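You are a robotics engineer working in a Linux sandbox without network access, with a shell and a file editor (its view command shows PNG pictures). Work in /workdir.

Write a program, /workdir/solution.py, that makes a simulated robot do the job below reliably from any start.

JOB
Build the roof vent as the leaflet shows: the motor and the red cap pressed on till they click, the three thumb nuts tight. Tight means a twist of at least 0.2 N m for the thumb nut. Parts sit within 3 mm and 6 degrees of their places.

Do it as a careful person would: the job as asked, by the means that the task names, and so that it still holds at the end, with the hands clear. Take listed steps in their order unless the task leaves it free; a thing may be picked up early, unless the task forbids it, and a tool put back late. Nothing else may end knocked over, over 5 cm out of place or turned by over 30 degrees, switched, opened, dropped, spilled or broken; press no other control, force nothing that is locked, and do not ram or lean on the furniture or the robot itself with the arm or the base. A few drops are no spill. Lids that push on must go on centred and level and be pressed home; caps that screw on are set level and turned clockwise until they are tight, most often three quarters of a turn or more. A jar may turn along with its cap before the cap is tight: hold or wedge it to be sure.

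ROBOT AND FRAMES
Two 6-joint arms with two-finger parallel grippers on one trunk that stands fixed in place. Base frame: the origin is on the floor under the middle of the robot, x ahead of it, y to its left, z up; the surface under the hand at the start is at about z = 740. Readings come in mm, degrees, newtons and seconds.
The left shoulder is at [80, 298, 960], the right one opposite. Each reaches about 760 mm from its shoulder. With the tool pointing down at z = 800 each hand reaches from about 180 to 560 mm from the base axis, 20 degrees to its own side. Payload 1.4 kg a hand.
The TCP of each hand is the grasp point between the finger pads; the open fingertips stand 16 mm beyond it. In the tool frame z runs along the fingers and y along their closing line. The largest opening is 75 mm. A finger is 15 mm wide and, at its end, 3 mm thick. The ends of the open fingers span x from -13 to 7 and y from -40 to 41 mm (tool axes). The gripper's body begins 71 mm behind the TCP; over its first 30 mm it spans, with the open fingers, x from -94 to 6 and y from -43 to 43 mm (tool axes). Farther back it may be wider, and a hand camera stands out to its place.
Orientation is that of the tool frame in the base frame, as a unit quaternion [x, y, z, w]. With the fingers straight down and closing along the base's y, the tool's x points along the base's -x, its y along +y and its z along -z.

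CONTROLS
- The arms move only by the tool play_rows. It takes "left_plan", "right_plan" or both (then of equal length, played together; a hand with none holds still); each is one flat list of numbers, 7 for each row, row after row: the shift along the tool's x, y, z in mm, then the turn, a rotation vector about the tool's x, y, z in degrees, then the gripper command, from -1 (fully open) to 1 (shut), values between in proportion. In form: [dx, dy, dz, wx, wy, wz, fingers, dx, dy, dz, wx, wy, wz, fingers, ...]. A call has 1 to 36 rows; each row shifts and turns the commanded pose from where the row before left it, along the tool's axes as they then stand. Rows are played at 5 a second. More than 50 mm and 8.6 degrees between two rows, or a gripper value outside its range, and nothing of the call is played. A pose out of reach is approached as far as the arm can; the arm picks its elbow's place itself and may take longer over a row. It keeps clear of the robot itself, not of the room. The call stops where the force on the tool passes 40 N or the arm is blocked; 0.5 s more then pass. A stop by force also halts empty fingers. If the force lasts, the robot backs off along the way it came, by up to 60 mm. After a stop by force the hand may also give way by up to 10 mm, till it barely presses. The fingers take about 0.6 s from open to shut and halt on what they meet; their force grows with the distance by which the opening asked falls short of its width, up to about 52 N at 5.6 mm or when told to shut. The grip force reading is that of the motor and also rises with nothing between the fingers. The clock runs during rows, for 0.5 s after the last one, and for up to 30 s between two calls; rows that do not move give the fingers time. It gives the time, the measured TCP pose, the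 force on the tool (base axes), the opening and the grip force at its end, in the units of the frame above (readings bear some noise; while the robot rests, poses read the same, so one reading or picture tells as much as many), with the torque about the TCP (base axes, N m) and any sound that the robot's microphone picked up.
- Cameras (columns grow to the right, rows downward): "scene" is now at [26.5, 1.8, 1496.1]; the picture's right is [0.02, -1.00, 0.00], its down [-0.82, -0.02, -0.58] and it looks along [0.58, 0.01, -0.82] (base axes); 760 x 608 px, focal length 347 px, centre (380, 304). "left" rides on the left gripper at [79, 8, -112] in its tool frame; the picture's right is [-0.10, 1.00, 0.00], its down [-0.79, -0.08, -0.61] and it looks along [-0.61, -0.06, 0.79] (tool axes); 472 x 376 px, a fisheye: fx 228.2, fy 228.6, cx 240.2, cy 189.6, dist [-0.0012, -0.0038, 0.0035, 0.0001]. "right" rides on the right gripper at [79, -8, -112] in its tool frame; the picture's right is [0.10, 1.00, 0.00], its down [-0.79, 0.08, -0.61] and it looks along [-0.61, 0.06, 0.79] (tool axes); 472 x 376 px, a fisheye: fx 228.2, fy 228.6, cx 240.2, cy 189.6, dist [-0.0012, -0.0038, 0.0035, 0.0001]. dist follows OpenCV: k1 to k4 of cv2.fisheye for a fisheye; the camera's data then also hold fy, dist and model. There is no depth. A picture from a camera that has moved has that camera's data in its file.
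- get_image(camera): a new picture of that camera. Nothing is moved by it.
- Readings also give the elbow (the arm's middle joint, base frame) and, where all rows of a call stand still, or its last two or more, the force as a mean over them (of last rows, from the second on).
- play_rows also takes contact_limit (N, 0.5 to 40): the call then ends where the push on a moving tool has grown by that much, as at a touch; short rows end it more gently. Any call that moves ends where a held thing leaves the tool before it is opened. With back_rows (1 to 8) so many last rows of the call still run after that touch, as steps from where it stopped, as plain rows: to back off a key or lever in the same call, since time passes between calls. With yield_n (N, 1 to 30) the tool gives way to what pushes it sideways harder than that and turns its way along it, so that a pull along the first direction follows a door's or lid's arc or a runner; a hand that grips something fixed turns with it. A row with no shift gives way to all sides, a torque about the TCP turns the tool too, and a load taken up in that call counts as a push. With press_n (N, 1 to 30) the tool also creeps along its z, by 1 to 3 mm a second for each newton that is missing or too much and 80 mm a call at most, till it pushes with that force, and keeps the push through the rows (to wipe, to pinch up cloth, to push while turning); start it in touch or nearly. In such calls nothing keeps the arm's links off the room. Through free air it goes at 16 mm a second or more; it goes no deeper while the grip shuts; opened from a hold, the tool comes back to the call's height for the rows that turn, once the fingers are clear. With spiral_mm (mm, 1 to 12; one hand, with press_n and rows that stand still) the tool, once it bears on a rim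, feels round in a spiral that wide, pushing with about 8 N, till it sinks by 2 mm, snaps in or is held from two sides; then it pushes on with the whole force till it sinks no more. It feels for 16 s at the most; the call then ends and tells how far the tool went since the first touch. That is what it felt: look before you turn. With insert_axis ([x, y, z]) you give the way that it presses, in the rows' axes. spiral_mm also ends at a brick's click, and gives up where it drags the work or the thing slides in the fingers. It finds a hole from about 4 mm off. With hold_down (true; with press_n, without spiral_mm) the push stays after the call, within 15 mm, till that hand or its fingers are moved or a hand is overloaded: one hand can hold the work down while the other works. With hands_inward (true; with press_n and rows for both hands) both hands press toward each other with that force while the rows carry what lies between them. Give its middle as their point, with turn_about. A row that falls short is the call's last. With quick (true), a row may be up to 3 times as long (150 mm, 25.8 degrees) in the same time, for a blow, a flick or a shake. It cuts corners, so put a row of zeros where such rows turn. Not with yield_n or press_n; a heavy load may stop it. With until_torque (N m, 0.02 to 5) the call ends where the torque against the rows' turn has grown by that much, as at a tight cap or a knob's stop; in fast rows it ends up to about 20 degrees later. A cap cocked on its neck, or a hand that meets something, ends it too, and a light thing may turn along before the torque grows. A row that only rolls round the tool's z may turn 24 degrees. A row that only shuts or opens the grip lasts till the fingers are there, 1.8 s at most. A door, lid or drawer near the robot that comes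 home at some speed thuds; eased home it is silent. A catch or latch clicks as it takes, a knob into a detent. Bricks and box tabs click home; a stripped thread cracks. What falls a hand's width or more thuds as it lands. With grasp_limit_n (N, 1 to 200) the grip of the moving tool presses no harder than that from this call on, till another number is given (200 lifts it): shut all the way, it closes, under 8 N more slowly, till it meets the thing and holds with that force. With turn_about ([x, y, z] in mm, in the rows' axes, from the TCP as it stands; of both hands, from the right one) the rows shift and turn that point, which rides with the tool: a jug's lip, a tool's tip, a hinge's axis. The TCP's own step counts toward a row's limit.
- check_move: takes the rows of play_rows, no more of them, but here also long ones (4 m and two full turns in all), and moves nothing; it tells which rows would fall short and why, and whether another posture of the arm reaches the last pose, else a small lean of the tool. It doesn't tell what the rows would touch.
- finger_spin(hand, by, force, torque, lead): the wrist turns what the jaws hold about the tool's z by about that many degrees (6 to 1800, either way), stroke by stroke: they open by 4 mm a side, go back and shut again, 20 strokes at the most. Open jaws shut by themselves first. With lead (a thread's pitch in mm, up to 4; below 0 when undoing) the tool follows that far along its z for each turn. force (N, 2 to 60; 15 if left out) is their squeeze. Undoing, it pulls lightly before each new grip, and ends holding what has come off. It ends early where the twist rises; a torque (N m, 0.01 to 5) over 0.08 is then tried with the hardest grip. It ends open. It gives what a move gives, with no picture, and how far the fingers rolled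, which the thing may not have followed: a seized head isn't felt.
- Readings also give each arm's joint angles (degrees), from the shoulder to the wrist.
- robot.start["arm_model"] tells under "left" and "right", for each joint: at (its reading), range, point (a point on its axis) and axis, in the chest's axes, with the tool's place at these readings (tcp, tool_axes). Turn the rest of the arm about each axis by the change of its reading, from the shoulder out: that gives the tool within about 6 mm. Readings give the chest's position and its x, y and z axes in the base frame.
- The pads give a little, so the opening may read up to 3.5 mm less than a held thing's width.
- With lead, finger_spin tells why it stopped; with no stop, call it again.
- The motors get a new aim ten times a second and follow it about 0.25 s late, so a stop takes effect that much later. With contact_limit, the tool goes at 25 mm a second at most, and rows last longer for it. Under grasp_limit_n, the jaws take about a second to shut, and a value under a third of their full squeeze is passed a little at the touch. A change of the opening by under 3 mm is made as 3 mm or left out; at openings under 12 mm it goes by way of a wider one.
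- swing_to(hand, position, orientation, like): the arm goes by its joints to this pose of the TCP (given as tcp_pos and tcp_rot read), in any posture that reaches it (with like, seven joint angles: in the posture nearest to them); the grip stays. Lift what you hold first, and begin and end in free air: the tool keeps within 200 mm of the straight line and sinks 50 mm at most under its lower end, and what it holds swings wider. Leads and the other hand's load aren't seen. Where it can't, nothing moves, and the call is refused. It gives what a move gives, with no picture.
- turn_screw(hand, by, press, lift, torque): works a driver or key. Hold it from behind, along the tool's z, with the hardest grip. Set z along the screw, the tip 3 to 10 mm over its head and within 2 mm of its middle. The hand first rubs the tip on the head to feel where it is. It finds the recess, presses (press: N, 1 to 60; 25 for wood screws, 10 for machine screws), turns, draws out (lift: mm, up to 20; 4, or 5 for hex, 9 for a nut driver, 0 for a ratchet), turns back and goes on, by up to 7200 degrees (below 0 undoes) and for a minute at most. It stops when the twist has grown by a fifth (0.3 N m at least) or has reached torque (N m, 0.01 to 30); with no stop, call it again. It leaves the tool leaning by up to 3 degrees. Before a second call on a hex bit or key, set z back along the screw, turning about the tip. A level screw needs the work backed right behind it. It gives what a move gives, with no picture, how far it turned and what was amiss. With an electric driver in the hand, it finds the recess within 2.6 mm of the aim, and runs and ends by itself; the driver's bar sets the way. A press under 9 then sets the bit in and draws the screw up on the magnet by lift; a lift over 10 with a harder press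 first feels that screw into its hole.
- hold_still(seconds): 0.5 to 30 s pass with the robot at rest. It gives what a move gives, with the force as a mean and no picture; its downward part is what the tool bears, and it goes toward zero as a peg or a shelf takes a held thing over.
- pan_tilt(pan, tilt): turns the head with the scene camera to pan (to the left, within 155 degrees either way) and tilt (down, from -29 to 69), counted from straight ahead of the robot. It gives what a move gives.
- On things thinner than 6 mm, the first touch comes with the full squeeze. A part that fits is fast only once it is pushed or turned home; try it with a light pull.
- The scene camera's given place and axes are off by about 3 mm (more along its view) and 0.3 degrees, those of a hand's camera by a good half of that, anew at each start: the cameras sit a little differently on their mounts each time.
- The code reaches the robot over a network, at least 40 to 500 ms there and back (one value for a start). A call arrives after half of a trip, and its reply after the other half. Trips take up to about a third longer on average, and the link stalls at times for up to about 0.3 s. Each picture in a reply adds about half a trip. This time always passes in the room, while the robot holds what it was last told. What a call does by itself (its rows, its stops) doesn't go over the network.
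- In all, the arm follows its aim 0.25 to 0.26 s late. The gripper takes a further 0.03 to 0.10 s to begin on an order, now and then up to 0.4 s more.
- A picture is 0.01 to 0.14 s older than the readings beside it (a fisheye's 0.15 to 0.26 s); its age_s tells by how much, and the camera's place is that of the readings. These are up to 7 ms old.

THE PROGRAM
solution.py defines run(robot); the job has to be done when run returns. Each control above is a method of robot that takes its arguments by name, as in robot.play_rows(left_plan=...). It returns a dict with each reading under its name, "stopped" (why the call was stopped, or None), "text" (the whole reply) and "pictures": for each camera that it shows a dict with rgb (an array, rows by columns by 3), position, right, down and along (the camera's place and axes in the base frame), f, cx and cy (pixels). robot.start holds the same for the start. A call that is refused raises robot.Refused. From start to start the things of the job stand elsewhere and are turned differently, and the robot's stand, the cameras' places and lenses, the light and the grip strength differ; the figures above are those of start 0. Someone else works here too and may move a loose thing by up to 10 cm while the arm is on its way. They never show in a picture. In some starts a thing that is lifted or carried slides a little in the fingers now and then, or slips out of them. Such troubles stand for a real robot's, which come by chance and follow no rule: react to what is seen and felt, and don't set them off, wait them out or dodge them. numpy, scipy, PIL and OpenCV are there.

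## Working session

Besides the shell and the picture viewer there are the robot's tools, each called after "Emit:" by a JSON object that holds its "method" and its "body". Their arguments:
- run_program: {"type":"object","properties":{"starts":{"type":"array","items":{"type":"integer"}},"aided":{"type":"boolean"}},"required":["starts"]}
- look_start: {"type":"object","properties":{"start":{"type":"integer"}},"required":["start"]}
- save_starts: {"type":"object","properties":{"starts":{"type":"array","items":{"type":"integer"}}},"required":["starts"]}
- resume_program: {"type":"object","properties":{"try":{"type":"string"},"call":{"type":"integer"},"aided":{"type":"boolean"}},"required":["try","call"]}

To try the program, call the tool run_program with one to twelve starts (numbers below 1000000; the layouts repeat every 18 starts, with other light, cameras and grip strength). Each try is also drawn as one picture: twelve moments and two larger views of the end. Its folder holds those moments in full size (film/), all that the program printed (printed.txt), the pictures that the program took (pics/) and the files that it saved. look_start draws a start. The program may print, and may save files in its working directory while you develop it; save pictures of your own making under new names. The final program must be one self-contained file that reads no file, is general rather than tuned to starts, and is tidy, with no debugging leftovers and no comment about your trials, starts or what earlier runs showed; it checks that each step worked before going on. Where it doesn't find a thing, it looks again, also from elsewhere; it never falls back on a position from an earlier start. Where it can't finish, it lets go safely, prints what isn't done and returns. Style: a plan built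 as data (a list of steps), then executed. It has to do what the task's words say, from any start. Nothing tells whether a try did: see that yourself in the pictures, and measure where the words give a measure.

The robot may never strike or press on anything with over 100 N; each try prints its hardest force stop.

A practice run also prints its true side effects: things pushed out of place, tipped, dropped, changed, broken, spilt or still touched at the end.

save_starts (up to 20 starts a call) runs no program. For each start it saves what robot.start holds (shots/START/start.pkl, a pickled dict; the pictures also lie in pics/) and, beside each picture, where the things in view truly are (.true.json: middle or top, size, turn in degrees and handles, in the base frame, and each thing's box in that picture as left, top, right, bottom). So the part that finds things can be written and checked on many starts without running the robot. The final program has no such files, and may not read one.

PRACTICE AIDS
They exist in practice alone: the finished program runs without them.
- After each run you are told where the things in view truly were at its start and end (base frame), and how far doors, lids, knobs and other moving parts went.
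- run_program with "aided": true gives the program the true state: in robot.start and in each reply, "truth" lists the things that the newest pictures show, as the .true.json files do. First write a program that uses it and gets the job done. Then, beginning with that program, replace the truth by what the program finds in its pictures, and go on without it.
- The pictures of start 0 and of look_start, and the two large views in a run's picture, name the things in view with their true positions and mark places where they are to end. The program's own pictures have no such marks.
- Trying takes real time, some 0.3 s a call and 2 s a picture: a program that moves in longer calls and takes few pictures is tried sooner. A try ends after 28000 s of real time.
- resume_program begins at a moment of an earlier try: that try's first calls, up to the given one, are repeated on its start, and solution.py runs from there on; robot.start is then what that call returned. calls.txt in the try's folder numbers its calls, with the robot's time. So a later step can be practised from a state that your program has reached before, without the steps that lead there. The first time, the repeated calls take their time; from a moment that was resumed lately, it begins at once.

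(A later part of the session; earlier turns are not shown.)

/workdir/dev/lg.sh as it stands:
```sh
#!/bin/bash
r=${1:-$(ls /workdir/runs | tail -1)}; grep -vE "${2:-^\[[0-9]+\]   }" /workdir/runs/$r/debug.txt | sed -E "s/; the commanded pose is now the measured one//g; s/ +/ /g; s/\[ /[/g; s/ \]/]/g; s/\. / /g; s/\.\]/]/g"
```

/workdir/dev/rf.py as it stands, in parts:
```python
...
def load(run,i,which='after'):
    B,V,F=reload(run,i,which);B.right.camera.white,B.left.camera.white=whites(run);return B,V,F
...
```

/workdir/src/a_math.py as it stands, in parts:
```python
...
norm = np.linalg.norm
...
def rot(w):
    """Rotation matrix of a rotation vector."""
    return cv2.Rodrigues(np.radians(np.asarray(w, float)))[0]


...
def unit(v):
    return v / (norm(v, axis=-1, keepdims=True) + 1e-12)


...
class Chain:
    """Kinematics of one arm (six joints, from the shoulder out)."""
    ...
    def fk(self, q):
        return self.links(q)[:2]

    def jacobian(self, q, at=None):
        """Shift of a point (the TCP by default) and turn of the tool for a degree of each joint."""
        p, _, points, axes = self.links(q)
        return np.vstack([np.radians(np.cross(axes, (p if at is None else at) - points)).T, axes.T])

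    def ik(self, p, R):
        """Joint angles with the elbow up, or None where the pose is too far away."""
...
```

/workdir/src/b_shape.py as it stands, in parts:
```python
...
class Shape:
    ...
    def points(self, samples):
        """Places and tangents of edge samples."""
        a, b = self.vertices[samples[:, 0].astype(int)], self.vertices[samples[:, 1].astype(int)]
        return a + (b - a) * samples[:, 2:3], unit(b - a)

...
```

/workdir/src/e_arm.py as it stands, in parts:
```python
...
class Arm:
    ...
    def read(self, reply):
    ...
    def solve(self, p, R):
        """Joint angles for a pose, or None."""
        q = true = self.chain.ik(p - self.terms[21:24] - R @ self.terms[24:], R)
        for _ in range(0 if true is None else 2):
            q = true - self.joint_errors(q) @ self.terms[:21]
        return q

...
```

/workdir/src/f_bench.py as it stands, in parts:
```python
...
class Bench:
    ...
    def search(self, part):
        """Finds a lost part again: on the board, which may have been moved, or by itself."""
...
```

```bash
cd /workdir && cat > dev/bias.py <<'E'
import pickle,sys,glob,numpy as np
exec(open('/workdir/src/a_math.py').read())
np.set_printoptions(precision=2,suppress=True,linewidth=170)
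K=np.radians([80,80,80,10,10,10])*1000
for run in sys.argv[1:]:
    L=pickle.load(open(f'/workdir/runs/{run}/calls.pkl','rb'))
    S=pickle.load(open(f'/workdir/runs/{run}/snap_motor.pkl','rb'))
    for name,side,i in (('left',1,0),):
        ch=Chain(side);aim=S['arms'][i]['aim'];seg=[];segs=[seg];far=[]
        for n,c,k,r in L:
            if n<=S['n'] or name+'_tcp_pos' not in r: continue
            q=np.delete(r[name+'_joint angles'],2)
            if q[2]<50: p,R=ch.fk(q);far.append((np.array(r[name+'_tcp_pos'])-p)@unit(p-ch.points[1]))
            if c=='swing_to' and k['hand']==name:
                aim=np.array(k['position']),Rotation.from_quat(k['orientation']).as_matrix();seg=[];segs.append(seg);continue
            if c!='play_rows' or name+'_plan' not in k: continue
            p,R=aim
            for row in np.reshape(k[name+'_plan'],(-1,7)): p=p+R@row[:3];R=R@rot(row[3:6])
            aim=p,R
            if r['stopped']: continue
            qc=ch.ik(p,R)
            if qc is None or q[2]<55: continue
            J=ch.jacobian(q);W=np.r_[r[name+'_contact_force'],np.radians(np.array(r[name+'_torque'])*1000)]
            d=-np.degrees(W@J)/K   # command - q
            seg.append((n,q,d-(qc-q),p))
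        print(run,name,'radial model miss',np.mean(far).round(2),np.std(far).round(2))
        for seg in segs:
            if len(seg)<25: continue
            for part in np.array_split(np.arange(len(seg)),max(1,len(seg)//45)):
                A=[];b=[]
                for j in part:
                    n,q,e,p=seg[j];J=ch.jacobian(q);X=p-[500,150,850]
                    G=np.eye(6);G[:3,3:]=np.radians(np.cross(np.eye(3),X)).T
                    A.append(np.linalg.solve(J,G));b.append(e)
                A=np.vstack(A);b=np.concatenate(b);w=np.ones(len(b))
                for _ in range(5):
                    x=np.linalg.lstsq(A*w[:,None],b*w,rcond=None)[0];res=b-A@x;w=1/np.sqrt(1+(res/.2)**2)
                print('  calls',seg[part[0]][0],seg[part[-1]][0],'bias',x,'mad',np.median(abs(res).reshape(-1,6),0))
E
python dev/bias.py 028_start127 028_start131 028_start124 028_start125
```

```text
028_start127 left radial model miss 0.0 0.13
  calls 18 130 bias [ 0.94 -0.06  1.22 -0.04 -0.36  0.01] mad [0.14 0.27 0.2  0.95 0.28 0.14]
  calls 136 286 bias [ 1.81 -1.84  2.77 -0.25 -0.54 -0.09] mad [0.16 0.24 0.26 1.23 0.37 0.19]
  calls 314 383 bias [-0.01  0.37 -0.27  0.03 -0.08  0.07] mad [0.11 0.25 0.14 0.69 0.39 0.13]
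028_start131 left radial model miss -0.0 0.15
  calls 18 125 bias [ 1.95 -0.71  2.05 -0.21 -0.54  0.02] mad [0.12 0.22 0.34 1.34 0.34 0.13]
  calls 128 257 bias [ 4.39 -1.25  4.41 -0.45 -1.08 -0.03] mad [0.11 0.21 0.23 1.18 0.41 0.21]
  calls 577 685 bias [ 3.77  1.5   5.69 -0.24 -1.48  0.49] mad [0.21 0.61 0.38 2.71 1.4  0.45]
028_start124 left radial model miss 0.01 0.15
  calls 18 106 bias [-0.77  0.18 -0.89  0.01  0.15  0.03] mad [0.15 0.18 0.18 0.64 0.38 0.17]
  calls 107 247 bias [-0.7  -0.22 -1.47  0.01  0.19  0.07] mad [0.14 0.2  0.19 0.86 0.45 0.18]
  calls 455 547 bias [ 1.76 -0.61  1.95 -0.1  -0.59  0.19] mad [0.17 0.26 0.22 1.4  0.8  0.23]
  calls 550 584 bias [ 8.39 -7.31  2.25 -1.73 -2.1  -0.03] mad [0.21 0.3  0.33 2.   0.66 0.35]
  calls 592 683 bias [ 3.88  0.5   6.16 -0.11 -1.55  0.29] mad [0.19 0.63 0.36 3.43 1.13 0.29]
028_start125 left radial model miss -0.01 0.17
  calls 18 104 bias [-0.02  0.15 -0.24 -0.05 -0.05 -0.04] mad [0.16 0.27 0.23 1.56 0.26 0.13]
  calls 105 184 bias [-0.44  1.5  -0.52  0.12  0.19  0.12] mad [0.15 0.2  0.2  0.82 0.46 0.17]
  calls 187 296 bias [-0.52  0.67 -0.33  0.06  0.15  0.12] mad [0.17 0.18 0.23 1.06 0.29 0.14]
  calls 522 605 bias [ 2.82 -0.57  3.61 -0.14 -0.91  0.36] mad [0.22 0.43 0.22 2.02 1.27 0.33]
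  calls 635 741 bias [-1.99  0.39  1.87 -0.21 -0.57  0.01] mad [0.31 0.83 0.86 2.72 0.69 0.3 ]
```

```bash
cd /workdir && python - <<'E'
import pickle,glob,numpy as np
np.set_printoptions(precision=2,suppress=True,linewidth=170)
D=[]
for run in sorted(glob.glob('runs/028_*')):
    L=pickle.load(open(run+'/calls.pkl','rb'));prev=None
    for n,c,k,r in L:
        if c=='swing_to':
            h=k['hand'];D.append([*(np.array(r[h+'_tcp_pos'])-k['position']),*np.delete(np.array(r[h+'_joint angles'])-k['like'],2),r['t']-prev['t'],np.linalg.norm(prev[h+'_contact_force'])])
        if 'left_tcp_pos' in r: prev=r
D=np.array(D);print(len(D));print(np.percentile(D,[1,10,50,90,99],axis=0))
E
cat src/d_vision.py | sed -n 1,217p
```

```text
136
[[-4.41 -1.36 -4.72 -0.1  -0.26 -0.99 -0.4  -0.69 -1.06  0.73  0.42]
 [-0.3  -0.5  -0.1  -0.1  -0.1  -0.3  -0.1  -0.1  -0.1   0.8   1.16]
 [ 0.1   0.2   0.1   0.    0.    0.    0.    0.    0.    0.9   3.29]
 [ 0.6   0.95  0.3   0.05  0.1   0.1   0.3   0.3   0.45  1.2   5.91]
 [ 1.1   1.69  1.63  0.1   0.43  0.83  0.8   0.76  1.07  2.48  7.89]]
# ---------------------------------------------------------------- pictures

class Camera(Node):
    """A node whose axes are a camera's right, down and along."""
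    white = np.ones(3, np.float32)      # its colour cast


class View:
    """A picture, taken by a camera."""

    def __init__(self, data, node):
        self.node, self.image, self.maps = node, np.asarray(data['rgb'], np.float32), {}
        self.f = np.array([data['f'], data.get('fy', data['f'])])
        self.centre = np.array([data['cx'], data['cy']]) - .5
        self.dist = np.array(data['dist']) if data.get('model') == 'fisheye' else None
        self.image = self.image * (190 / np.percentile(self.image, 90))

    def balance(self, X):
        """Learns the camera's colour cast from points that are mostly white."""
        colour = np.median(sample(self.image, self.pixels(X)[None])[0], axis=0)
        self.node.white, self.maps = colour / colour.mean(), {}

    def pixels(self, X):
        Y = self.node.local(X)
        if self.dist is None:
            return Y[..., :2] / np.maximum(Y[..., 2:], 1) * self.f + self.centre
        r = norm(Y[..., :2], axis=-1, keepdims=True) + 1e-9
        angle = np.arctan2(r, Y[..., 2:])
        return Y[..., :2] / r * angle * np.polyval([*self.dist[::-1], 1], angle ** 2) * self.f + self.centre

    def shows(self, uv):
        inside = ((uv > 4) & (uv < np.array(self.image.shape[1::-1]) - 5)).all(-1)
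        return inside if self.dist is None else inside & (norm(uv - self.centre, axis=-1) < 240)

    def normals(self, X, tangents):
        uv = self.pixels(X)
        t = unit(self.pixels(X + .1 * tangents) - uv)
        return uv, np.stack([-t[..., 1], t[..., 0]], -1)

    def samples(self, body, scene, spacing=3.0):
        """The body's edge samples that nothing in the scene hides."""
        eye = self.node.pose()[0]
        samples = body.shape.edges(body.local(eye), spacing / self.f[0])
        X = body.world(body.shape.points(samples)[0])
        seen = self.shows(self.pixels(X))
        for other in scene:
            if seen.any():
                own = samples[seen, 4] if other is body else np.full(seen.sum(), -1)
                grow = 1.5 if other.kind is None and other is not body else -.4
                seen[seen] = ~other.shape.hides(other.local(X[seen]), other.local(eye), own, grow)
        return samples[seen]

    def paint(self, tint, blur):
        """A map of how like a paint the picture is, from 0 to 1."""
        if (tint, blur) not in self.maps:
            r, g, b = np.moveaxis(cv2.GaussianBlur(self.image, (0, 0), .6) / self.node.white + 8, 2, 0)
            features = np.log(r / g), np.log(g / b), np.log((r + g + b) / 3)
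            within = [np.minimum(x - low, high - x) / soft for x, (low, high), soft in zip(features, PAINTS[tint], (.06, .08, .25))]
            self.maps[tint, blur] = cv2.GaussianBlur((.5 + np.min(within, 0)).clip(0, 1), (0, 0), .7 * blur)
        return self.maps[tint, blur]

    def slopes(self, blur):
        """Maps of how the blurred picture's colours change from column to column, and from row to row."""
        if blur not in self.maps:
            soft = cv2.GaussianBlur(self.image, (0, 0), blur)
            self.maps[blur] = [270 * blur * slope / (soft.sum(2, keepdims=True) + 60) for slope in np.gradient(soft, axis=(1, 0))]
        return self.maps[blur]

    def edge_offsets(self, uv, normals, tints, reach):
        """How far along its normal each sample's edge lies, and how strong it is (0: none found)."""
        s = np.arange(-np.ceil(reach) - 1.5, np.ceil(reach) + 1.6, .5)
        lines, along = uv[:, None] + normals[:, None] * s[:, None], normals[:, None, ::-1] * [1, -1]
        strip = sum(sample(self.image, lines + k * along, cv2.INTER_CUBIC) for k in (-1, 0, 1)) / 3
        slope, s = (strip[:, :-4] - strip[:, 4:]) / 2, s[3:-3]
        g, fitting = np.zeros(slope.shape[:2]), np.ones((len(uv), len(s)))
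        for tint in np.unique(tints):
            pick = tints == tint
            g[pick] = contrast(slope[pick], tint)
            if tint in PAINTS:
                fitting[pick] = sample(self.paint(tint, .5), lines[pick, :-6]) > .3
        before, here, after = g[:, :-2], g[:, 1:-1], g[:, 2:]
        score = np.where((here >= before) & (here > after), here, 0) * fitting * np.exp(-.7 * (s / reach) ** 2)
        at = np.arange(len(uv)), score.argmax(1)
        bend = np.minimum(before[at] - 2 * here[at] + after[at], -1e-6)
        return s[at[1]] + .25 * (before[at] - after[at]) / bend, np.where(score[at] > 2, here[at], 0)

    def edge_scores(self, X, tangents, tints, blur):
        """How well the picture bears out each of many guesses (first axis) of a set of edges: -1 to 1."""
        uv, normals = self.normals(X, tangents)
        slope = -sum(sample(slopes, uv) * normals[..., k, None] for k, slopes in enumerate(self.slopes(blur)))
        score = np.zeros(uv.shape[:2])
        for tint in np.unique(tints):
            pick = tints == tint
            edge = np.tanh((contrast(slope[:, pick], tint) - 4 * (tint == ANY)) / 14)
            if tint in PAINTS:
                inside, outside = (sample(self.paint(tint, blur), uv[:, pick] + k * blur * normals[:, pick]) for k in (-1.2, 1.2))
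                edge = .5 * inside * edge + .7 * (inside - outside)
            score[:, pick] = edge
        return (score * self.shows(uv)).mean(1)


def contrast(slope, tint):
    return slope @ CONTRASTS[tint] if tint in CONTRASTS else np.sqrt((slope ** 2).mean(-1))


def sample(image, uv, how=cv2.INTER_LINEAR):
    uv = uv.astype(np.float32)
    return cv2.remap(image, uv[..., 0], uv[..., 1], how, borderMode=cv2.BORDER_REPLICATE)


def gather(view, bodies, scene, spacing):
    """Places, tangents and tints of the bodies' visible edge samples, in the base frame."""
    found = []
    for body in bodies:
        samples = view.samples(body, scene, spacing)
        X, tangents = body.shape.points(samples)
        found.append((body.world(X), tangents @ body.pose()[1].T, samples[:, 3].astype(int)))
    return [np.concatenate(column) for column in zip(*found)]


def sweep(view, bodies, scene, pivot, guesses, blur, spacing=6.0):
    """Scores guesses (shift, rotation vector about pivot) of where the bodies are, all moved as one."""
    X, tangents, tints = gather(view, bodies, scene, spacing)
    if len(X) < 6:
        return np.zeros(len(guesses))
    scores = []
    for part in np.array_split(guesses, 1 + len(guesses) * len(X) // 150000):
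        turns = Rotation.from_rotvec(part[:, 3:], degrees=True).as_matrix().transpose(0, 2, 1)
        scores.append(view.edge_scores((X - pivot) @ turns + pivot + part[:, None, :3], tangents @ turns, tints, blur))
    return np.concatenate(scores)


def grid(*ranges):
    """All combinations of values, each range given as (half width, step), or 0."""
    return np.array(list(itertools.product(*[np.arange(-(r[0] // r[1]), r[0] // r[1] + 1) * r[1] if r else [0.0]
                                             for r in ranges])), float)


def axes_of(picture):
    """The camera's right, down and along, as the columns of a true rotation."""
    u, _, v = np.linalg.svd(np.array([picture['right'], picture['down'], picture['along']], float).T)
    return u @ v


class Fit:
    """Moves the free nodes till the bodies' edges lie on the edges in the views.

    free maps each node to the spread expected of its shift and turn, in its parent's axes:
    six standard deviations (0: fixed) or a matrix whose columns are the ways it may be off.
    Afterwards, share[body] tells what part of the body's visible edge was borne out, merit
    rates the whole fit, and spread[node] is the covariance of the node's shift and turn.
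    """

    def __init__(self, views, bodies, scene, free, reaches=(4, 2.5, 1.5, 1.5), origins=None):
        self.ways = {node: np.diag(s)[:, np.array(s) > 0] if np.ndim(s) == 1 else s for node, s in free.items()}
        self.origins = {node: (node.p, node.R) for node in free} | (origins or {})
        x = np.concatenate([np.linalg.lstsq(ways, np.r_[node.p - self.origins[node][0], rotvec(node.R @ self.origins[node][1].T)],
                                            rcond=None)[0] for node, ways in self.ways.items()])
        for reach in reaches:
            self.matches = [m for view in views for body in bodies if (m := self.match(view, body, scene, reach))]
            x = self.solve(x, max(.35, reach / 4))
        self.poses = {node: (node.p, node.R) for node in free}
        self.tally(bodies)

    @staticmethod
    def match(view, body, scene, reach):
        samples = view.samples(body, scene)
        if not len(samples):
            return None
        X, tangents = body.shape.points(samples)
        uv, normals = view.normals(body.world(X), tangents @ body.pose()[1].T)
        offsets, strength = view.edge_offsets(uv, normals, samples[:, 3].astype(int), reach)
        return view, body, X, uv + normals * offsets[:, None], normals, strength / (strength + 4), samples

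    def place(self, x):
        for node, ways in self.ways.items():
            change, x = ways @ x[:ways.shape[1]], x[ways.shape[1]:]
            node.p, node.R = self.origins[node][0] + change[:3], rot(change[3:]) @ self.origins[node][1]

    def misses(self, x=None):
        if x is not None:
            self.place(x)
        return [((view.pixels(body.world(X)) - uv) * normals).sum(1) for view, body, X, uv, normals, *_ in self.matches]

    def solve(self, x, scale):
        """One robust step. Each body may look a little fatter or thinner in each view, as blur makes it."""
        self.covariance = np.eye(len(x))
        if self.matches:
            r = np.concatenate(self.misses(x))
            J = np.stack([np.concatenate(self.misses(x + 1e-3 * e)) - r for e in np.eye(len(x))], 1) / 1e-3
            J = np.hstack([J, .3 * np.repeat(np.eye(len(self.matches)), [len(m[2]) for m in self.matches], 0)])
            trust = np.concatenate([m[5] for m in self.matches]) / 3
            y = start = np.r_[x, np.zeros(len(self.matches))]
            for _ in range(6):
                miss = r + J @ (y - start)
                w = trust / (scale ** 2 + miss ** 2)
                covariance = np.linalg.inv(J.T @ (J * w[:, None]) + np.eye(len(y)))
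                y = y - covariance @ (J.T @ (w * miss) + y)
            x, self.covariance = y[:len(x)], covariance[:len(x), :len(x)]
        self.place(x)
        return x

    def tally(self, bodies):
        hits, self.merit = {body: [] for body in bodies}, 0
        for (view, body, X, _, _, strength, _), miss in zip(self.matches, self.misses()):
            scale = view.f[0] / norm(view.node.local(body.world(X)), axis=1)
            hit = (abs(miss) < (.6 * scale).clip(.8, 1.2)) & (strength > 0)
            hits[body].extend(hit)
            self.merit += min(len(hit), 40) * (hit.mean() - .35)
        self.count = {body: len(h) for body, h in hits.items()}
        self.share = {body: np.sum(h) / max(len(h), 6) for body, h in hits.items()}
        covariance, self.spread = self.covariance, {}
        for node, ways in self.ways.items():
            n = ways.shape[1]
            self.spread[node], covariance = ways @ covariance[:n, :n] @ ways.T, covariance[n:, n:]
```

```bash
cd /workdir && python - <<'E'
import re,glob
import numpy as np
n=0;T={}
for run in sorted(glob.glob('runs/02[58]_*')):
    L=open(run+'/debug.txt').read().split('\n');step=''
    for i,l in enumerate(L):
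        if ' STEP ' in l: step=l.split(' STEP ')[1]
        if ' sight foot' in l:
            n+=1
            m=re.search(r'ax \[([^\]]*)\].* t(\d+) f',l)
            if not m: continue
            est=np.degrees(np.hypot(*map(float,m[1].split())));t=int(m[2])
            T.setdefault(step.split()[0],[]).append((est,t))
            if (abs(est-t)>3.5 or t>5) : print(run[-12:],step,re.sub(' +',' ',l)[:130])
print(n)
for k,v in T.items(): v=np.array(v);print(k,len(v),np.percentile(v[:,1],[50,90,99]),np.percentile(abs(v[:,0]-v[:,1]),[50,90,99]).round(1))
E
grep -h SLID runs/02[458]_*/debug.txt | wc -l;  grep SLID runs/02[458]_*/debug.txt | sed 's/runs.//; s/.debug.txt//' | tr -s ' ' | head -30
```

```text
025_start112 nut 0 [287] sight foot [ 0.1 1.3 116.3] ax [-0.09 0.03] F [ 6 -4 1] gap 25.2 TRUE [656. 0. 124.] y-90 t1 f117
025_start112 nut 1 [487] sight foot [ 0.8 -0.3 115.9] ax [-0.08 0.02] F [-4 2 5] gap 25.6 TRUE [540. 67. 123.] y-97 t0 f116
025_start112 nut 2 [612] sight foot [ 0.9 -1. 115.6] ax [-0.07 0.05] F [-2 2 6] gap 25.9 TRUE [541. -66. 123.] y-118 t0 f116
025_start115 sleeve 0 [163] sight foot [ -1.5 2.2 130.8] ax [-0. -0.] F [-3 1 0] gap 13.0 TRUE [656. 2. 157.] y-115 t4 f131
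025_start115 sleeve 0 [170] sight foot [-2.1 0.9 96.2] ax [ 0.09 -0.02] F [ 3 -1 1] gap 12.3 TRUE [655. 0. 122.] y-123 t1 f97
025_start119 nut 0 [338] sight foot [ -0. 0.6 118.4] ax [-0.08 0.02] F [-5 3 -2] gap 25.2 TRUE [656. 1. 127.] y-118 t1 f119
025_start119 nut 0 [348] sight foot [ -0.3 0.4 116.3] ax [-0.09 0.03] F [ 2 -1 -5] gap 25.5 TRUE [656. 0. 125.] y-119 t0 f118
025_start119 nut 0 [352] sight foot [ 2.2 -1.3 115.5] ax [-0.1 0.03] F [0 0 8] gap 25.2 TRUE [656. 0. 123.] y-119 t0 f116
025_start122 sleeve 2 [263] sight foot [ 0.5 -0.6 121.8] ax [ 0.07 -0.04] F [-1 0 -1] gap 12.9 TRUE [543. -68. 146.] y-122 t1 f121
025_start122 sleeve 2 [267] sight foot [ -1.6 0.6 102.6] ax [ 0.07 -0.04] F [ 1 -1 2] gap 12.9 TRUE [540. -67. 127.] y-123 t1 f102
028_start127 nut 0 [313] sight foot [ 3.4 -1.2 125.4] ax [-0.16 0.07] F [-4 2 -1] gap 25.2 TRUE [656. -1. 133.] y-96 t1 f125
028_start127 nut 0 [354] sight foot [ -3.5 2.4 131.1] ax [-0.23 0.09] F [ 1 -1 0] gap 25.2 TRUE [651. 3. 139.] y-98 t12 f129
028_start127 nut 0 [374] sight foot [ -2.3 3.8 130. ] ax [-0.23 0.09] F [ 1 0 -1] gap 25.2 TRUE [652. 4. 139.] y-98 t13 f127
028_start129 screen [130] sight foot [ 3.2 -3.7 68.1] ax [-0.01 0.02] F [1 0 0] gap 2.4 TRUE [585. -5. 95.] y-130 t5 f64
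028_start131 nut 0 [293] sight foot [ 0. -1.2 124.5] ax [-0.01 0.02] F [ 0 -1 0] gap 25.3 TRUE [654. -2. 134.] y-67 t6 f124
028_start131 nut 0 [296] sight foot [ -0.3 0.3 122.4] ax [-0.01 0. ] F [ 3 -1 0] gap 25.3 TRUE [654. 0. 131.] y-67 t5 f122
028_start131 nut 0 [300] sight foot [ -1.3 -0.2 115. ] ax [ 0. -0.01] F [-2 0 4] gap 25.3 TRUE [653. 1. 125.] y-67 t5 f116
028_start132 nut 0 [838] sight foot [ 1.4 1.1 115.4] ax [-0.07 -0.04] F [-5 -2 6] gap 25.2 TRUE [656. 0. 123.] y-100 t0 f116
028_start132 nut 2 [1279] sight foot [ 3. -0.7 122.2] ax [-0.16 0.05] F [0 0 0] gap 25.9 TRUE [540. -67. 129.] y-107 t0 f121
028_start132 nut 2 [1282] sight foot [ -2.5 0.7 120.6] ax [ 0. -0.] F [-2 2 0] gap 25.9 TRUE [535. -66. 129.] y-107 t9 f119
028_start132 nut 2 [1288] sight foot [ -0.2 -0.5 123.4] ax [-0.01 0. ] F [0 1 0] gap 25.9 TRUE [538. -67. 131.] y-107 t8 f121
028_start135 sleeve 0 [171] sight foot [ -1.6 0.1 101.6] ax [ 0.02 -0.01] F [ 3 -1 2] gap 12.2 TRUE [655. 0. 127.] y-99 t5 f102
1114
motor 85 [1. 2. 2.] [0.6 1.3 2. ]
wheel 72 [1. 2. 2.] [0.4 0.7 1.2]
cap 91 [1. 1. 3.] [0.4 1.3 2.2]
screen 147 [1.   2.   4.54] [0.4 2.1 2.8]
sleeve 231 [1. 2. 5.] [0.4 1.9 3.7]
dome 355 [1. 2. 2.] [0.4 0.6 1.2]
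nut 133 [ 1.    3.   11.04] [0.7 3.7 9. ]
52
024_start100:[30] SLID [ 0. 0. -3.7] [ 0. -4. -0.]
024_start100:[47] SLID [-2. -0.5 3.5] [-0.3 -0.3 0.3]
024_start100:[235] SLID [-16.2 0. 10.1] [ 0. -20. -0.]
024_start101:[57] SLID [2.2 0. 2. ] [ 0. -4. 0.]
024_start101:[185] SLID [-1.6 0. 1.8] [-0. 4. -0.]
024_start102:[163] SLID [ 2.8 -0.2 -5.7] [ 0.1 -0.1 -0.1]
024_start102:[170] SLID [-4.6 -0.7 11.7] [-0.4 -3.4 0.4]
024_start102:[197] SLID [ 1.4 -0.4 -6.8] [ 0.1 1.3 -0.1]
024_start102:[207] SLID [-1.2 -0.5 8.1] [ 0.2 -3.2 -0.3]
024_start102:[217] SLID [ 2.2 0.4 -5.1] [-0.2 3.2 0.2]
024_start102:[225] SLID [-0.7 -0.3 -2.2] [-0. -0.7 -0.2]
024_start102:[239] SLID [-1.7 0.2 7.7] [ 0.5 -3.3 -0.5]
024_start102:[248] SLID [-5.1 0.3 -0.2] [-0.2 2.8 0.4]
024_start102:[254] SLID [ 9.3 -0.5 -1.2] [ 0.3 -3.4 -0.5]
024_start102:[258] SLID [-6.1 -0.2 2.8] [-1.4 -1.7 1.8]
024_start102:[271] SLID [ 2.5 1.7 -4.9] [-0.1 3.8 0.3]
024_start102:[285] SLID [-1. -0.7 -2.2] [ 1.1 0.2 -1.6]
024_start102:[295] SLID [ 0.9 -1. 5.4] [-0. -2. 0.4]
024_start103:[69] SLID [2.2 0. 7.3] [-0. -4. 0.]
024_start104:[30] SLID [2.6 0. 2.6] [0. 0. 0.]
024_start105:[86] SLID [-0.3 0. 3. ] [-0. 4. -0.]
024_start105:[232] SLID [-16.9 0. 8.4] [ -0. -20. 0.]
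024_start106:[193] SLID [ 5.4 0. -9.8] [ 0. -4. 0.]
024_start106:[204] SLID [-6.1 0. 7.5] [-0.5 -1.5 0.3]
024_start107:[197] SLID [-19.2 0. 10.2] [ -0. -16. 0.]
024_start108:[64] SLID [-3.9 0. 2.6] [0. 0. 0.]
024_start110:[56] SLID [7.4 0. 9.8] [-0. -4. -0.]
024_start110:[190] SLID [-14.3 0. 7.6] [ -0. -12. 0.]
024_start110:[201] SLID [ 2.9 0.1 -3.4] [ 0.2 23.6 -0.1]
024_start110:[206] SLID [ 16.2 0.3 -10.7] [ 0.1 14.2 -0.1]
```

```bash
cd /workdir && grep -A1 SLID runs/02[58]_*/debug.txt | grep -v '^--' | sed 's/runs.//; s/.debug.txt//' | tr -s ' ' | cut -c1-150 | head -40; grep -E "RECOVER" runs/028_*/debug.txt | sed 's/runs.028_start//; s/.debug.txt//' | tr -s ' ' | sed "s/'carry_out', //" | cut -c1-170
```

```text
025_start112:[126] SLID [-3. -2.1 2.6] [-0.1 0. -0.2]
025_start112-[126] sight foot [-0.9 -5.9 81. ] ax [ 0. -0.01] F [-5 2 -1] gap 3.2 TRUE [580. -5. 105.] y-110 t1 f79
025_start114:[30] SLID [ 0.5 0.2 -3.5] [ 1.1 -3.8 -0.9]
025_start114-[30] sight foot [-6.6 4.3 67.6] ax [-0.05 0.01] F [ 1 -1 -1] gap 30.8 TRUE [571. 9. 108.] y-89 t1 f65
025_start116:[345] SLID [-12.6 -0.2 -8.8] [ 0.3 -4.6 -0.3]
025_start116-[345] sight foot [ 4.5 1.8 103.5] ax [-0.02 -0.01] F [-1 0 -2] gap 33.1 TRUE [583. 1. 131.] y-111 t1 f100
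025_start116:[355] SLID [13.2 -0.3 7.4] [-0.1 4.8 0.1]
025_start116-[355] sight foot [ 8. 6. 98.8] ax [ 0.01 -0. ] F [-1 0 1] gap 33.1 TRUE [587. 6. 127.] y-110 t1 f97
025_start117:[379] SLID [11.9 -1.3 -2.1] [0.5 0.3 0. ]
025_start117-[379] sight foot [-9.8 -0.5 99.1] ax [-0. 0.01] F [-8 -5 3] gap 32.9 TRUE [569. -3. 126.] y-139 t0 f98
025_start118:[117] SLID [-1.1 0.1 4.1] [-0.2 -0.4 0.4]
025_start118-[117] sight foot [ 2. 1.4 78.2] ax [-0. -0.01] F [-2 0 -1] gap 3.4 TRUE [581. 1. 103.] y-150 t1 f77
025_start119:[119] SLID [-3. 0.3 3.2] [-0. -2.6 -0.2]
025_start119-[119] sight foot [ 0.9 0.1 79.7] ax [-0.02 0.02] F [-2 0 -1] gap 3.5 TRUE [581. -1. 103.] y-134 t2 f76
028_start124:[113] SLID [-1.3 0.6 4. ] [ 0.1 -0.4 -0.3]
028_start124-[113] sight foot [ 3.2 0.8 78.8] ax [ 0.01 -0. ] F [0 0 0] gap 3.8 TRUE [583. 1. 103.] y-158 t0 f79
028_start129:[130] SLID [-2.8 0.4 3.8] [ 0.9 -1.7 -0.5]
028_start129-[130] sight foot [ 3.2 -3.7 68.1] ax [-0.01 0.02] F [1 0 0] gap 2.4 TRUE [585. -5. 95.] y-130 t5 f64
028_start129:[140] SLID [-3.4 1.4 -2. ] [-2.3 -2.9 1.7]
028_start129-[140] sight foot [ 4.9 -2.1 71.7] ax [-0.08 0.02] F [ 0 1 -1] gap 2.4 TRUE [585. -3. 95.] y-129 t5 f64
028_start132:[323] SLID [ 2.3 -0.3 -2.7] [-0.5 0.4 0.6]
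028_start132-[323] sight foot [-6.9 4. 75. ] ax [ 0.02 -0.02] F [ 1 -1 -1] gap 3.5 TRUE [590. 0. 97.] y-93 t0 f72
028_start132:[333] SLID [-3.4 0.9 4.1] [ 0.8 -0.5 -0.8]
028_start132-[333] sight foot [-1.9 -2.7 68.5] ax [ 0.03 -0. ] F [-5 2 5] gap 3.5 TRUE [591. -2. 90.] y-93 t0 f66
028_start132:[663] SLID [ 6.9 0.4 -5.2] [-0. 0.1 0.1]
028_start132-[663] sight foot [ -4.8 3.1 118.2] ax [0.02 0. ] F [0 1 0] gap 12.6 TRUE [651. 3. 143.] y-103 t1 f118
028_start133:[111] SLID [-4. -0.9 -0.3] [ 1.7 -0.1 -2. ]
028_start133-[111] sight foot [ 0.9 2.7 83.1] ax [0.02 0.03] F [-1 0 -1] gap 3.0 TRUE [582. 3. 107.] y-148 t2 f79
028_start135:[127] SLID [-3.3 -0.5 2. ] [ 0.3 -0.1 -0.3]
028_start135-[127] sight foot [-3.6 -6.3 81.1] ax [ 0.01 -0. ] F [-2 1 0] gap 3.0 TRUE [576. -6. 106.] y-100 t0 f80
125:[495] RECOVER nut 0 Trouble('the nut does not come tight') ['screw_down']
126:[156] RECOVER sleeve 0 Lost('the sleeve is not where it was') ['install', 'fetch', 'spot']
126:[263] RECOVER dome Lost('the dome is not where it was') ['install', 'fetch', 'spot']
126:[875] RECOVER nut 2 Trouble('the nut does not come tight') ['screw_down']
126:[932] RECOVER nut 2 Trouble('the nut does not come tight') ['screw_down']
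127:[129] RECOVER sleeve 0 Lost('the sleeve is not where it was') ['install', 'fetch', 'spot']
127:[137] RECOVER sleeve 0 Lost('the sleeve is not where it was') ['install', 'fetch', 'spot']
127:[302] RECOVER nut 0 Trouble('the left arm was stopped (out of reach)') ['install', 'enter', 'align', 'trim', 'pulse', 'play']
127:[313] RECOVER nut 0 Trouble('the left arm cannot reach there') ['install', 'enter', 'align', 'go', 'line', 'path']
127:[326] RECOVER nut 0 Lost('the thumb nut is not where it was') ['install', 'fetch', 'spot']
127:[354] RECOVER nut 0 Trouble('the left arm cannot reach there') ['install', 'enter', 'align', 'go', 'line', 'path']
127:[374] RECOVER nut 0 Trouble('the left arm cannot reach there') ['install', 'enter', 'align', 'go', 'line', 'path']
131:[280] RECOVER nut 0 Trouble('the left arm was stopped (out of reach)') ['install', 'enter', 'align', 'trim', 'pulse', 'play']
131:[696] RECOVER nut 2 Lost('the thumb nut is not where it was') ['install', 'fetch', 'spot']
132:[319] RECOVER screen Trouble('the fly screen does not go in') ['install', 'enter']
132:[594] RECOVER screen Trouble('the fly screen does not go in') ['install', 'enter']
132:[842] RECOVER nut 0 Lost('the thumb nut does not show at its seat') ['install']
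132:[1255] RECOVER nut 2 Lost('the thumb nut is not where it was') ['install', 'fetch', 'spot']
132:[1300] RECOVER nut 2 Lost('the thumb nut does not show at its seat') ['install']
132:[1303] RECOVER nut 2 Trouble('the left arm was stopped (stopped in row 16 (left hand): the arm was blocked; the commanded pose is now the measured one)') ['recover', 
133:[128] RECOVER sleeve 0 Lost('the sleeve is not where it was') ['install', 'fetch', 'spot']
133:[537] RECOVER nut 0 Lost('the nut does not show on its stud') ['screw_down', 'swing_round']
133:[569] RECOVER nut 0 Lost('the nut does not show on its stud') ['screw_down', 'swing_round']
133:[586] RECOVER nut 0 Lost('the nut does not show on its stud') ['screw_down', 'swing_round']
133:[796] RECOVER nut 1 Trouble('the nut does not come tight') ['screw_down']
133:[1051] RECOVER nut 2 Trouble('the nut does not come tight') ['screw_down']
135:[299] RECOVER nut 0 Lost('the thumb nut does not show at its seat') ['install']
135:[493] RECOVER nut 0 Trouble('the nut does not come tight') ['screw_down']
135:[510] RECOVER nut 0 Lost('the nut does not show on its stud') ['screw_down', 'swing_round']
135:[520] RECOVER nut 0 Lost('the nut does not show on its stud') ['screw_down', 'swing_round']
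135:[530] RECOVER nut 0 Lost('the nut does not show on its stud') ['screw_down', 'swing_round']
```

```bash
cd /workdir && dev/lg.sh 028_start132 '  pulse' | awk '/STEP screen/{p=1} p&&n++<62' | cut -c1-200
```

```text
[111] STEP screen
[111] SNAP screen t 217.9
[111] grips l 36 [(-18, 52, 1), (-54, 52, 1)]
[112] move l to [648 312 900] err [1 0.1 -0.1] eq [0 0.2 -0.2 -0.2 0.1 -0] F [0 0 -2] gap 74.9
[113] M31 l[0.8 -1.1 0.8][-0.2 -0.1 0] screen[1.9 2.5 0][0 0 0.6] 0.97/105 vent 0.88/135 g2
[113] grips l 36 [(-18, 52, 1), (-54, 52, 1)]
[114] move l to [664 310 811] err [1.9 0.2 2.8] eq [0 -0.2 0.1 -0.6 0.1 -0.1] F [0 0 0] gap 74.9
[115] M32 l[0.1 -0.2 0.5][-0.1 -0.1 -0.1] screen[1.3 -1.3 0][0 0 0.2] 0.83/174 vent 0.87/91 g2
[116] move l to [675 305 785] err [0.4 0.5 0.6] eq [-0.1 -0.2 0.4 -0.7 -0 0.2] F [0 0 0] gap 29.4
[117] M33 l[-0.2 -0.8 0.3][-0.1 -0 -0.1] screen[-0.1 -0.2 0][0 0 -0.4] 0.84/182 vent 0.58/48 g2
[118] trim True 1 [-1.1 0 -1.6] [-0.2 0.1 -0.1]
[119] jaws (0, 40, 7) gap 3.5 grip 36.6 F [-2 0 1]
[120] move l to [674 305 806] err [0.7 0.1 2.7] eq [0 -0.2 -0.3 0.4 0.1 -0] F [1 0 0] gap 3.8
[121] move r to [240 -450 1000] err [-1.1 0.4 -0.3] eq [-0.2 -0 0.1 0.1 -0.1 -0.2] F [-1 0 0] gap 74.9
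[122] move l to [537 -37 864] err [-1.2 2.2 -5.7] eq [-0.1 0.3 0.3 0.1 -0.1 -0.4] F [-2 0 0] gap 3.8
[123] move r to [404 -126 890] err [-0.3 -0 -1.2] eq [-0 0.3 -0.2 0.3 -0.2 -0] F [1 0 0] gap 74.9
[125] M34 l[0.7 1.1 -0.5][0.3 -0.2 0.1] r[-0.2 0.8 0.3][0 -0 0.1] screen[1.1 -0.9 -0.1][0.2 -0.2 -0.3] 0.42/227 vent 0.87/529 g2
[125] sight foot [-1.2 4.4 76.9] ax [0.01 -0.01] F [-2 1 0] gap 3.8 TRUE [579 4 101] y-93 t1 f76
[125] present foot [-1.2 4.4 76.9] ax [0.01 -0.01] F [-2 1 0] gap 3.8 
[126] trim True 1 [0.8 -0 -0.1] [-0.2 0.1 -1]
[128] M35 l[-0.5 -0.5 0.3][-0 0 -0.1] r[-0.3 -0 0.1][-0 -0 0] screen[0.7 -1.1 -2.3][0.5 0.3 -0.6] 0.81/224 vent 0.83/488 g1
[128] sight foot [-1.3 0.4 69.1] ax [0.01 0] F [-3 1 -1] gap 3.8 TRUE [580 -1 93] y-94 t0 f67
[130] trim True 2 [-0.4 0.3 2.1] [0.5 -0.1 -1.1]
[132] M36 l[0.2 0.4 0][0.1 -0 0] r[-0 0.2 -0.1][0 0 -0] screen[-0.2 0.2 2.3][0.3 -0.6 -0.3] 0.51/170 vent 0.88/504 g1
[132] sight foot [1.6 -1 69.2] ax [-0.02 -0] F [0 0 -1] gap 3.8 TRUE [582 -2 94] y-95 t1 f68
[133] trim True 1 [-0.3 -0.4 0.1] [-0.3 -0.3 0.9]
[135] M37 l[-0 -0.1 0][0 -0 -0] r[-0.1 0 0.1][-0 -0 -0] screen[0.2 -0.5 -2.3][0.5 0.3 -0.6] 0.84/222 vent 0.84/500 g1
[135] sight foot [-1.2 0.5 69.6] ax [0.01 -0] F [0 0 0] gap 3.8 TRUE [581 -1 93] y-94 t0 f68
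[136] trim True 1 [-0.3 0.1 2.4] [0.6 -0.1 -1]
[138] M38 l[-0 0 -0][0 0 0] r[0 0.1 -0][-0 -0 -0] screen[-0.3 0.1 2.3][0.2 -0.9 -0.5] 0.51/171 vent 0.89/508 g1
[138] sight foot [1.4 -1.7 69.4] ax [-0.02 0] F [0 0 0] gap 3.8 TRUE [582 -2 94] y-95 t1 f68
[138] align foot [1.4 -1.7 69.4] ax [-0.02 0] F [0 0 0] gap 3.8 
[139] dip[7.2] foot [-0.1 -1.1 64.2] ax [-0.01 -0] F [-2 1 2] gap 3.8 
[140] wiggle[] foot [-1.6 0.4 56.2] ax [0 -0.01] F [-3 2 4] gap 3.5 
[142] M39 l[0.3 -0.6 -0.4][-0.1 0.2 -0] r[-0.1 0.1 0.1][0 0 0] screen[0.1 -0.8 -3.1][0.6 -0.1 -1] 0.78/218 vent 0.88/474 g3
[142] sight foot [-3.4 1.3 57.5] ax [0.02 -0.02] F [-3 2 4] gap 3.5 TRUE [580 -1 81] y-95 t0 f56
[143] move l to [537 -37 852] err [1.2 0 1.1] eq [-0.1 0.2 -0.8 0.7 0 0] F [2 -1 -1] gap 3.5
[145] trim True 2 [0.5 -0.1 -0] [0.7 0.9 0]
[147] M40 l[-1 -0.2 0.1][0.1 0.1 -0.1] r[-0.2 -0 0.1][-0 -0 -0] screen[0 -0.6 -0.3][0.9 -0.4 -1.3] 0.75/225 vent 0.87/501 g1
[147] sight foot [-0.6 -0.9 68.4] ax [0.02 -0.01] F [-1 0 0] gap 3.5 TRUE [584 -4 91] y-95 t0 f66
[148] trim True 1 [-0 -0.4 0.7] [0.6 0.9 -0.3]
[150] M41 l[-0.1 0 -0][0 0 -0] r[-0.1 -0 0.1][-0 0 -0] screen[0.6 -0.9 -0.6][0.8 -0.2 -1.2] 0.72/225 vent 0.87/502 g1
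[150] sight foot [-0.8 -0.5 68.7] ax [0.02 -0.01] F [-1 1 1] gap 3.5 TRUE [585 -3 91] y-95 t1 f66
[152] trim True 2 [-0.5 -0.5 1.1] [1.1 0.5 -0.4]
[154] M42 l[0.3 0.6 -0.3][0.1 -0 0.1] r[-0.1 0 0][-0 0 -0] screen[0.5 -0.7 -0.6][0.7 -0.1 -0.9] 0.75/227 vent 0.90/502 g1
[154] sight foot [-0.6 0.2 69.1] ax [0.01 -0.03] F [-2 0 0] gap 3.5 TRUE [586 -3 92] y-96 t1 f65
[155] trim True 1 [-0.3 0.1 1.4] [1.3 0.2 0]
[157] M43 l[-0.1 -0 -0.1][-0 0 0] r[-0 0.1 0][-0 0 -0] screen[0.5 -0.5 -0.7][0.5 -0 -0.8] 0.81/227 vent 0.87/500 g1
[157] sight foot [-0.7 0.2 69.5] ax [0 -0.03] F [-2 1 -1] gap 3.5 TRUE [586 -4 92] y-96 t1 f66
[157] align foot [-0.7 0.2 69.5] ax [0 -0.03] F [-2 1 -1] gap 3.5 
[158] dip[7.3] foot [-0.6 0.4 69] ax [0 -0.03] F [-3 1 1] gap 3.5 
[159] wiggle[] foot [0.3 -0 68.4] ax [0 -0.03] F [-5 3 4] gap 3.5 
[161] M44 l[-0.1 -1 0.6][-0.3 -0.1 0.1] r[-0 0 0][-0 0 -0] screen[0.3 -0.2 -0.4][0.6 0 -0.6] 0.77/230 vent 0.90/499 g3
[161] sight foot [-0.1 -0.9 68.9] ax [-0 -0.02] F [-5 3 4] gap 3.5 TRUE [587 -5 92] y-96 t1 f65
[162] move l to [543 -40 851] err [0.2 0.5 -3] eq [-0.1 0.3 0.2 -0.4 -0.1 0] F [-1 0 0] gap 3.5
[170] trim False 8 [-1.6 -0.4 1.2] [1.5 -0.3 -0.8]
[172] M45 l[0.2 0.7 -0.2][0 0.1 0.1] r[-0 0 0.1][-0 -0 -0] screen[0.6 0.3 -0.5][0.7 -0 -0.9] 0.76/229 vent 0.90/496 g1
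[172] sight foot [-0.1 -0.8 69] ax [-0 -0.02] F [-3 1 1] gap 3.5 TRUE [587 -6 92] y-96 t1 f65
[180] trim False 8 [-1.8 0.5 0.9] [1.2 0 0]
[182] M46 l[-0 0.5 -0.1][0 0.1 0.1] r[-0.1 0.1 -0][-0 0 -0] screen[-0 -0.1 -0.1][0.6 -0 -0.9] 0.75/229 vent 0.89/493 g1
[182] sight foot [-0.3 -1 69] ax [0 -0.02] F [-3 2 1] gap 3.5 TRUE [587 -6 92] y-96 t1 f66
[190] trim False 8 [-1.9 1.5 0.9] [1.2 0.1 -0.1]
```

```bash
cd /workdir && python - <<'E'
import cv2,numpy as np
a=[cv2.imread(f'runs/028_start132/m{i:03d}.jpg') for i in (35,45)]
cv2.imwrite('v/a.png',np.vstack(a));print(a[0].shape)
E
```

```text
(552, 1440, 3)
```

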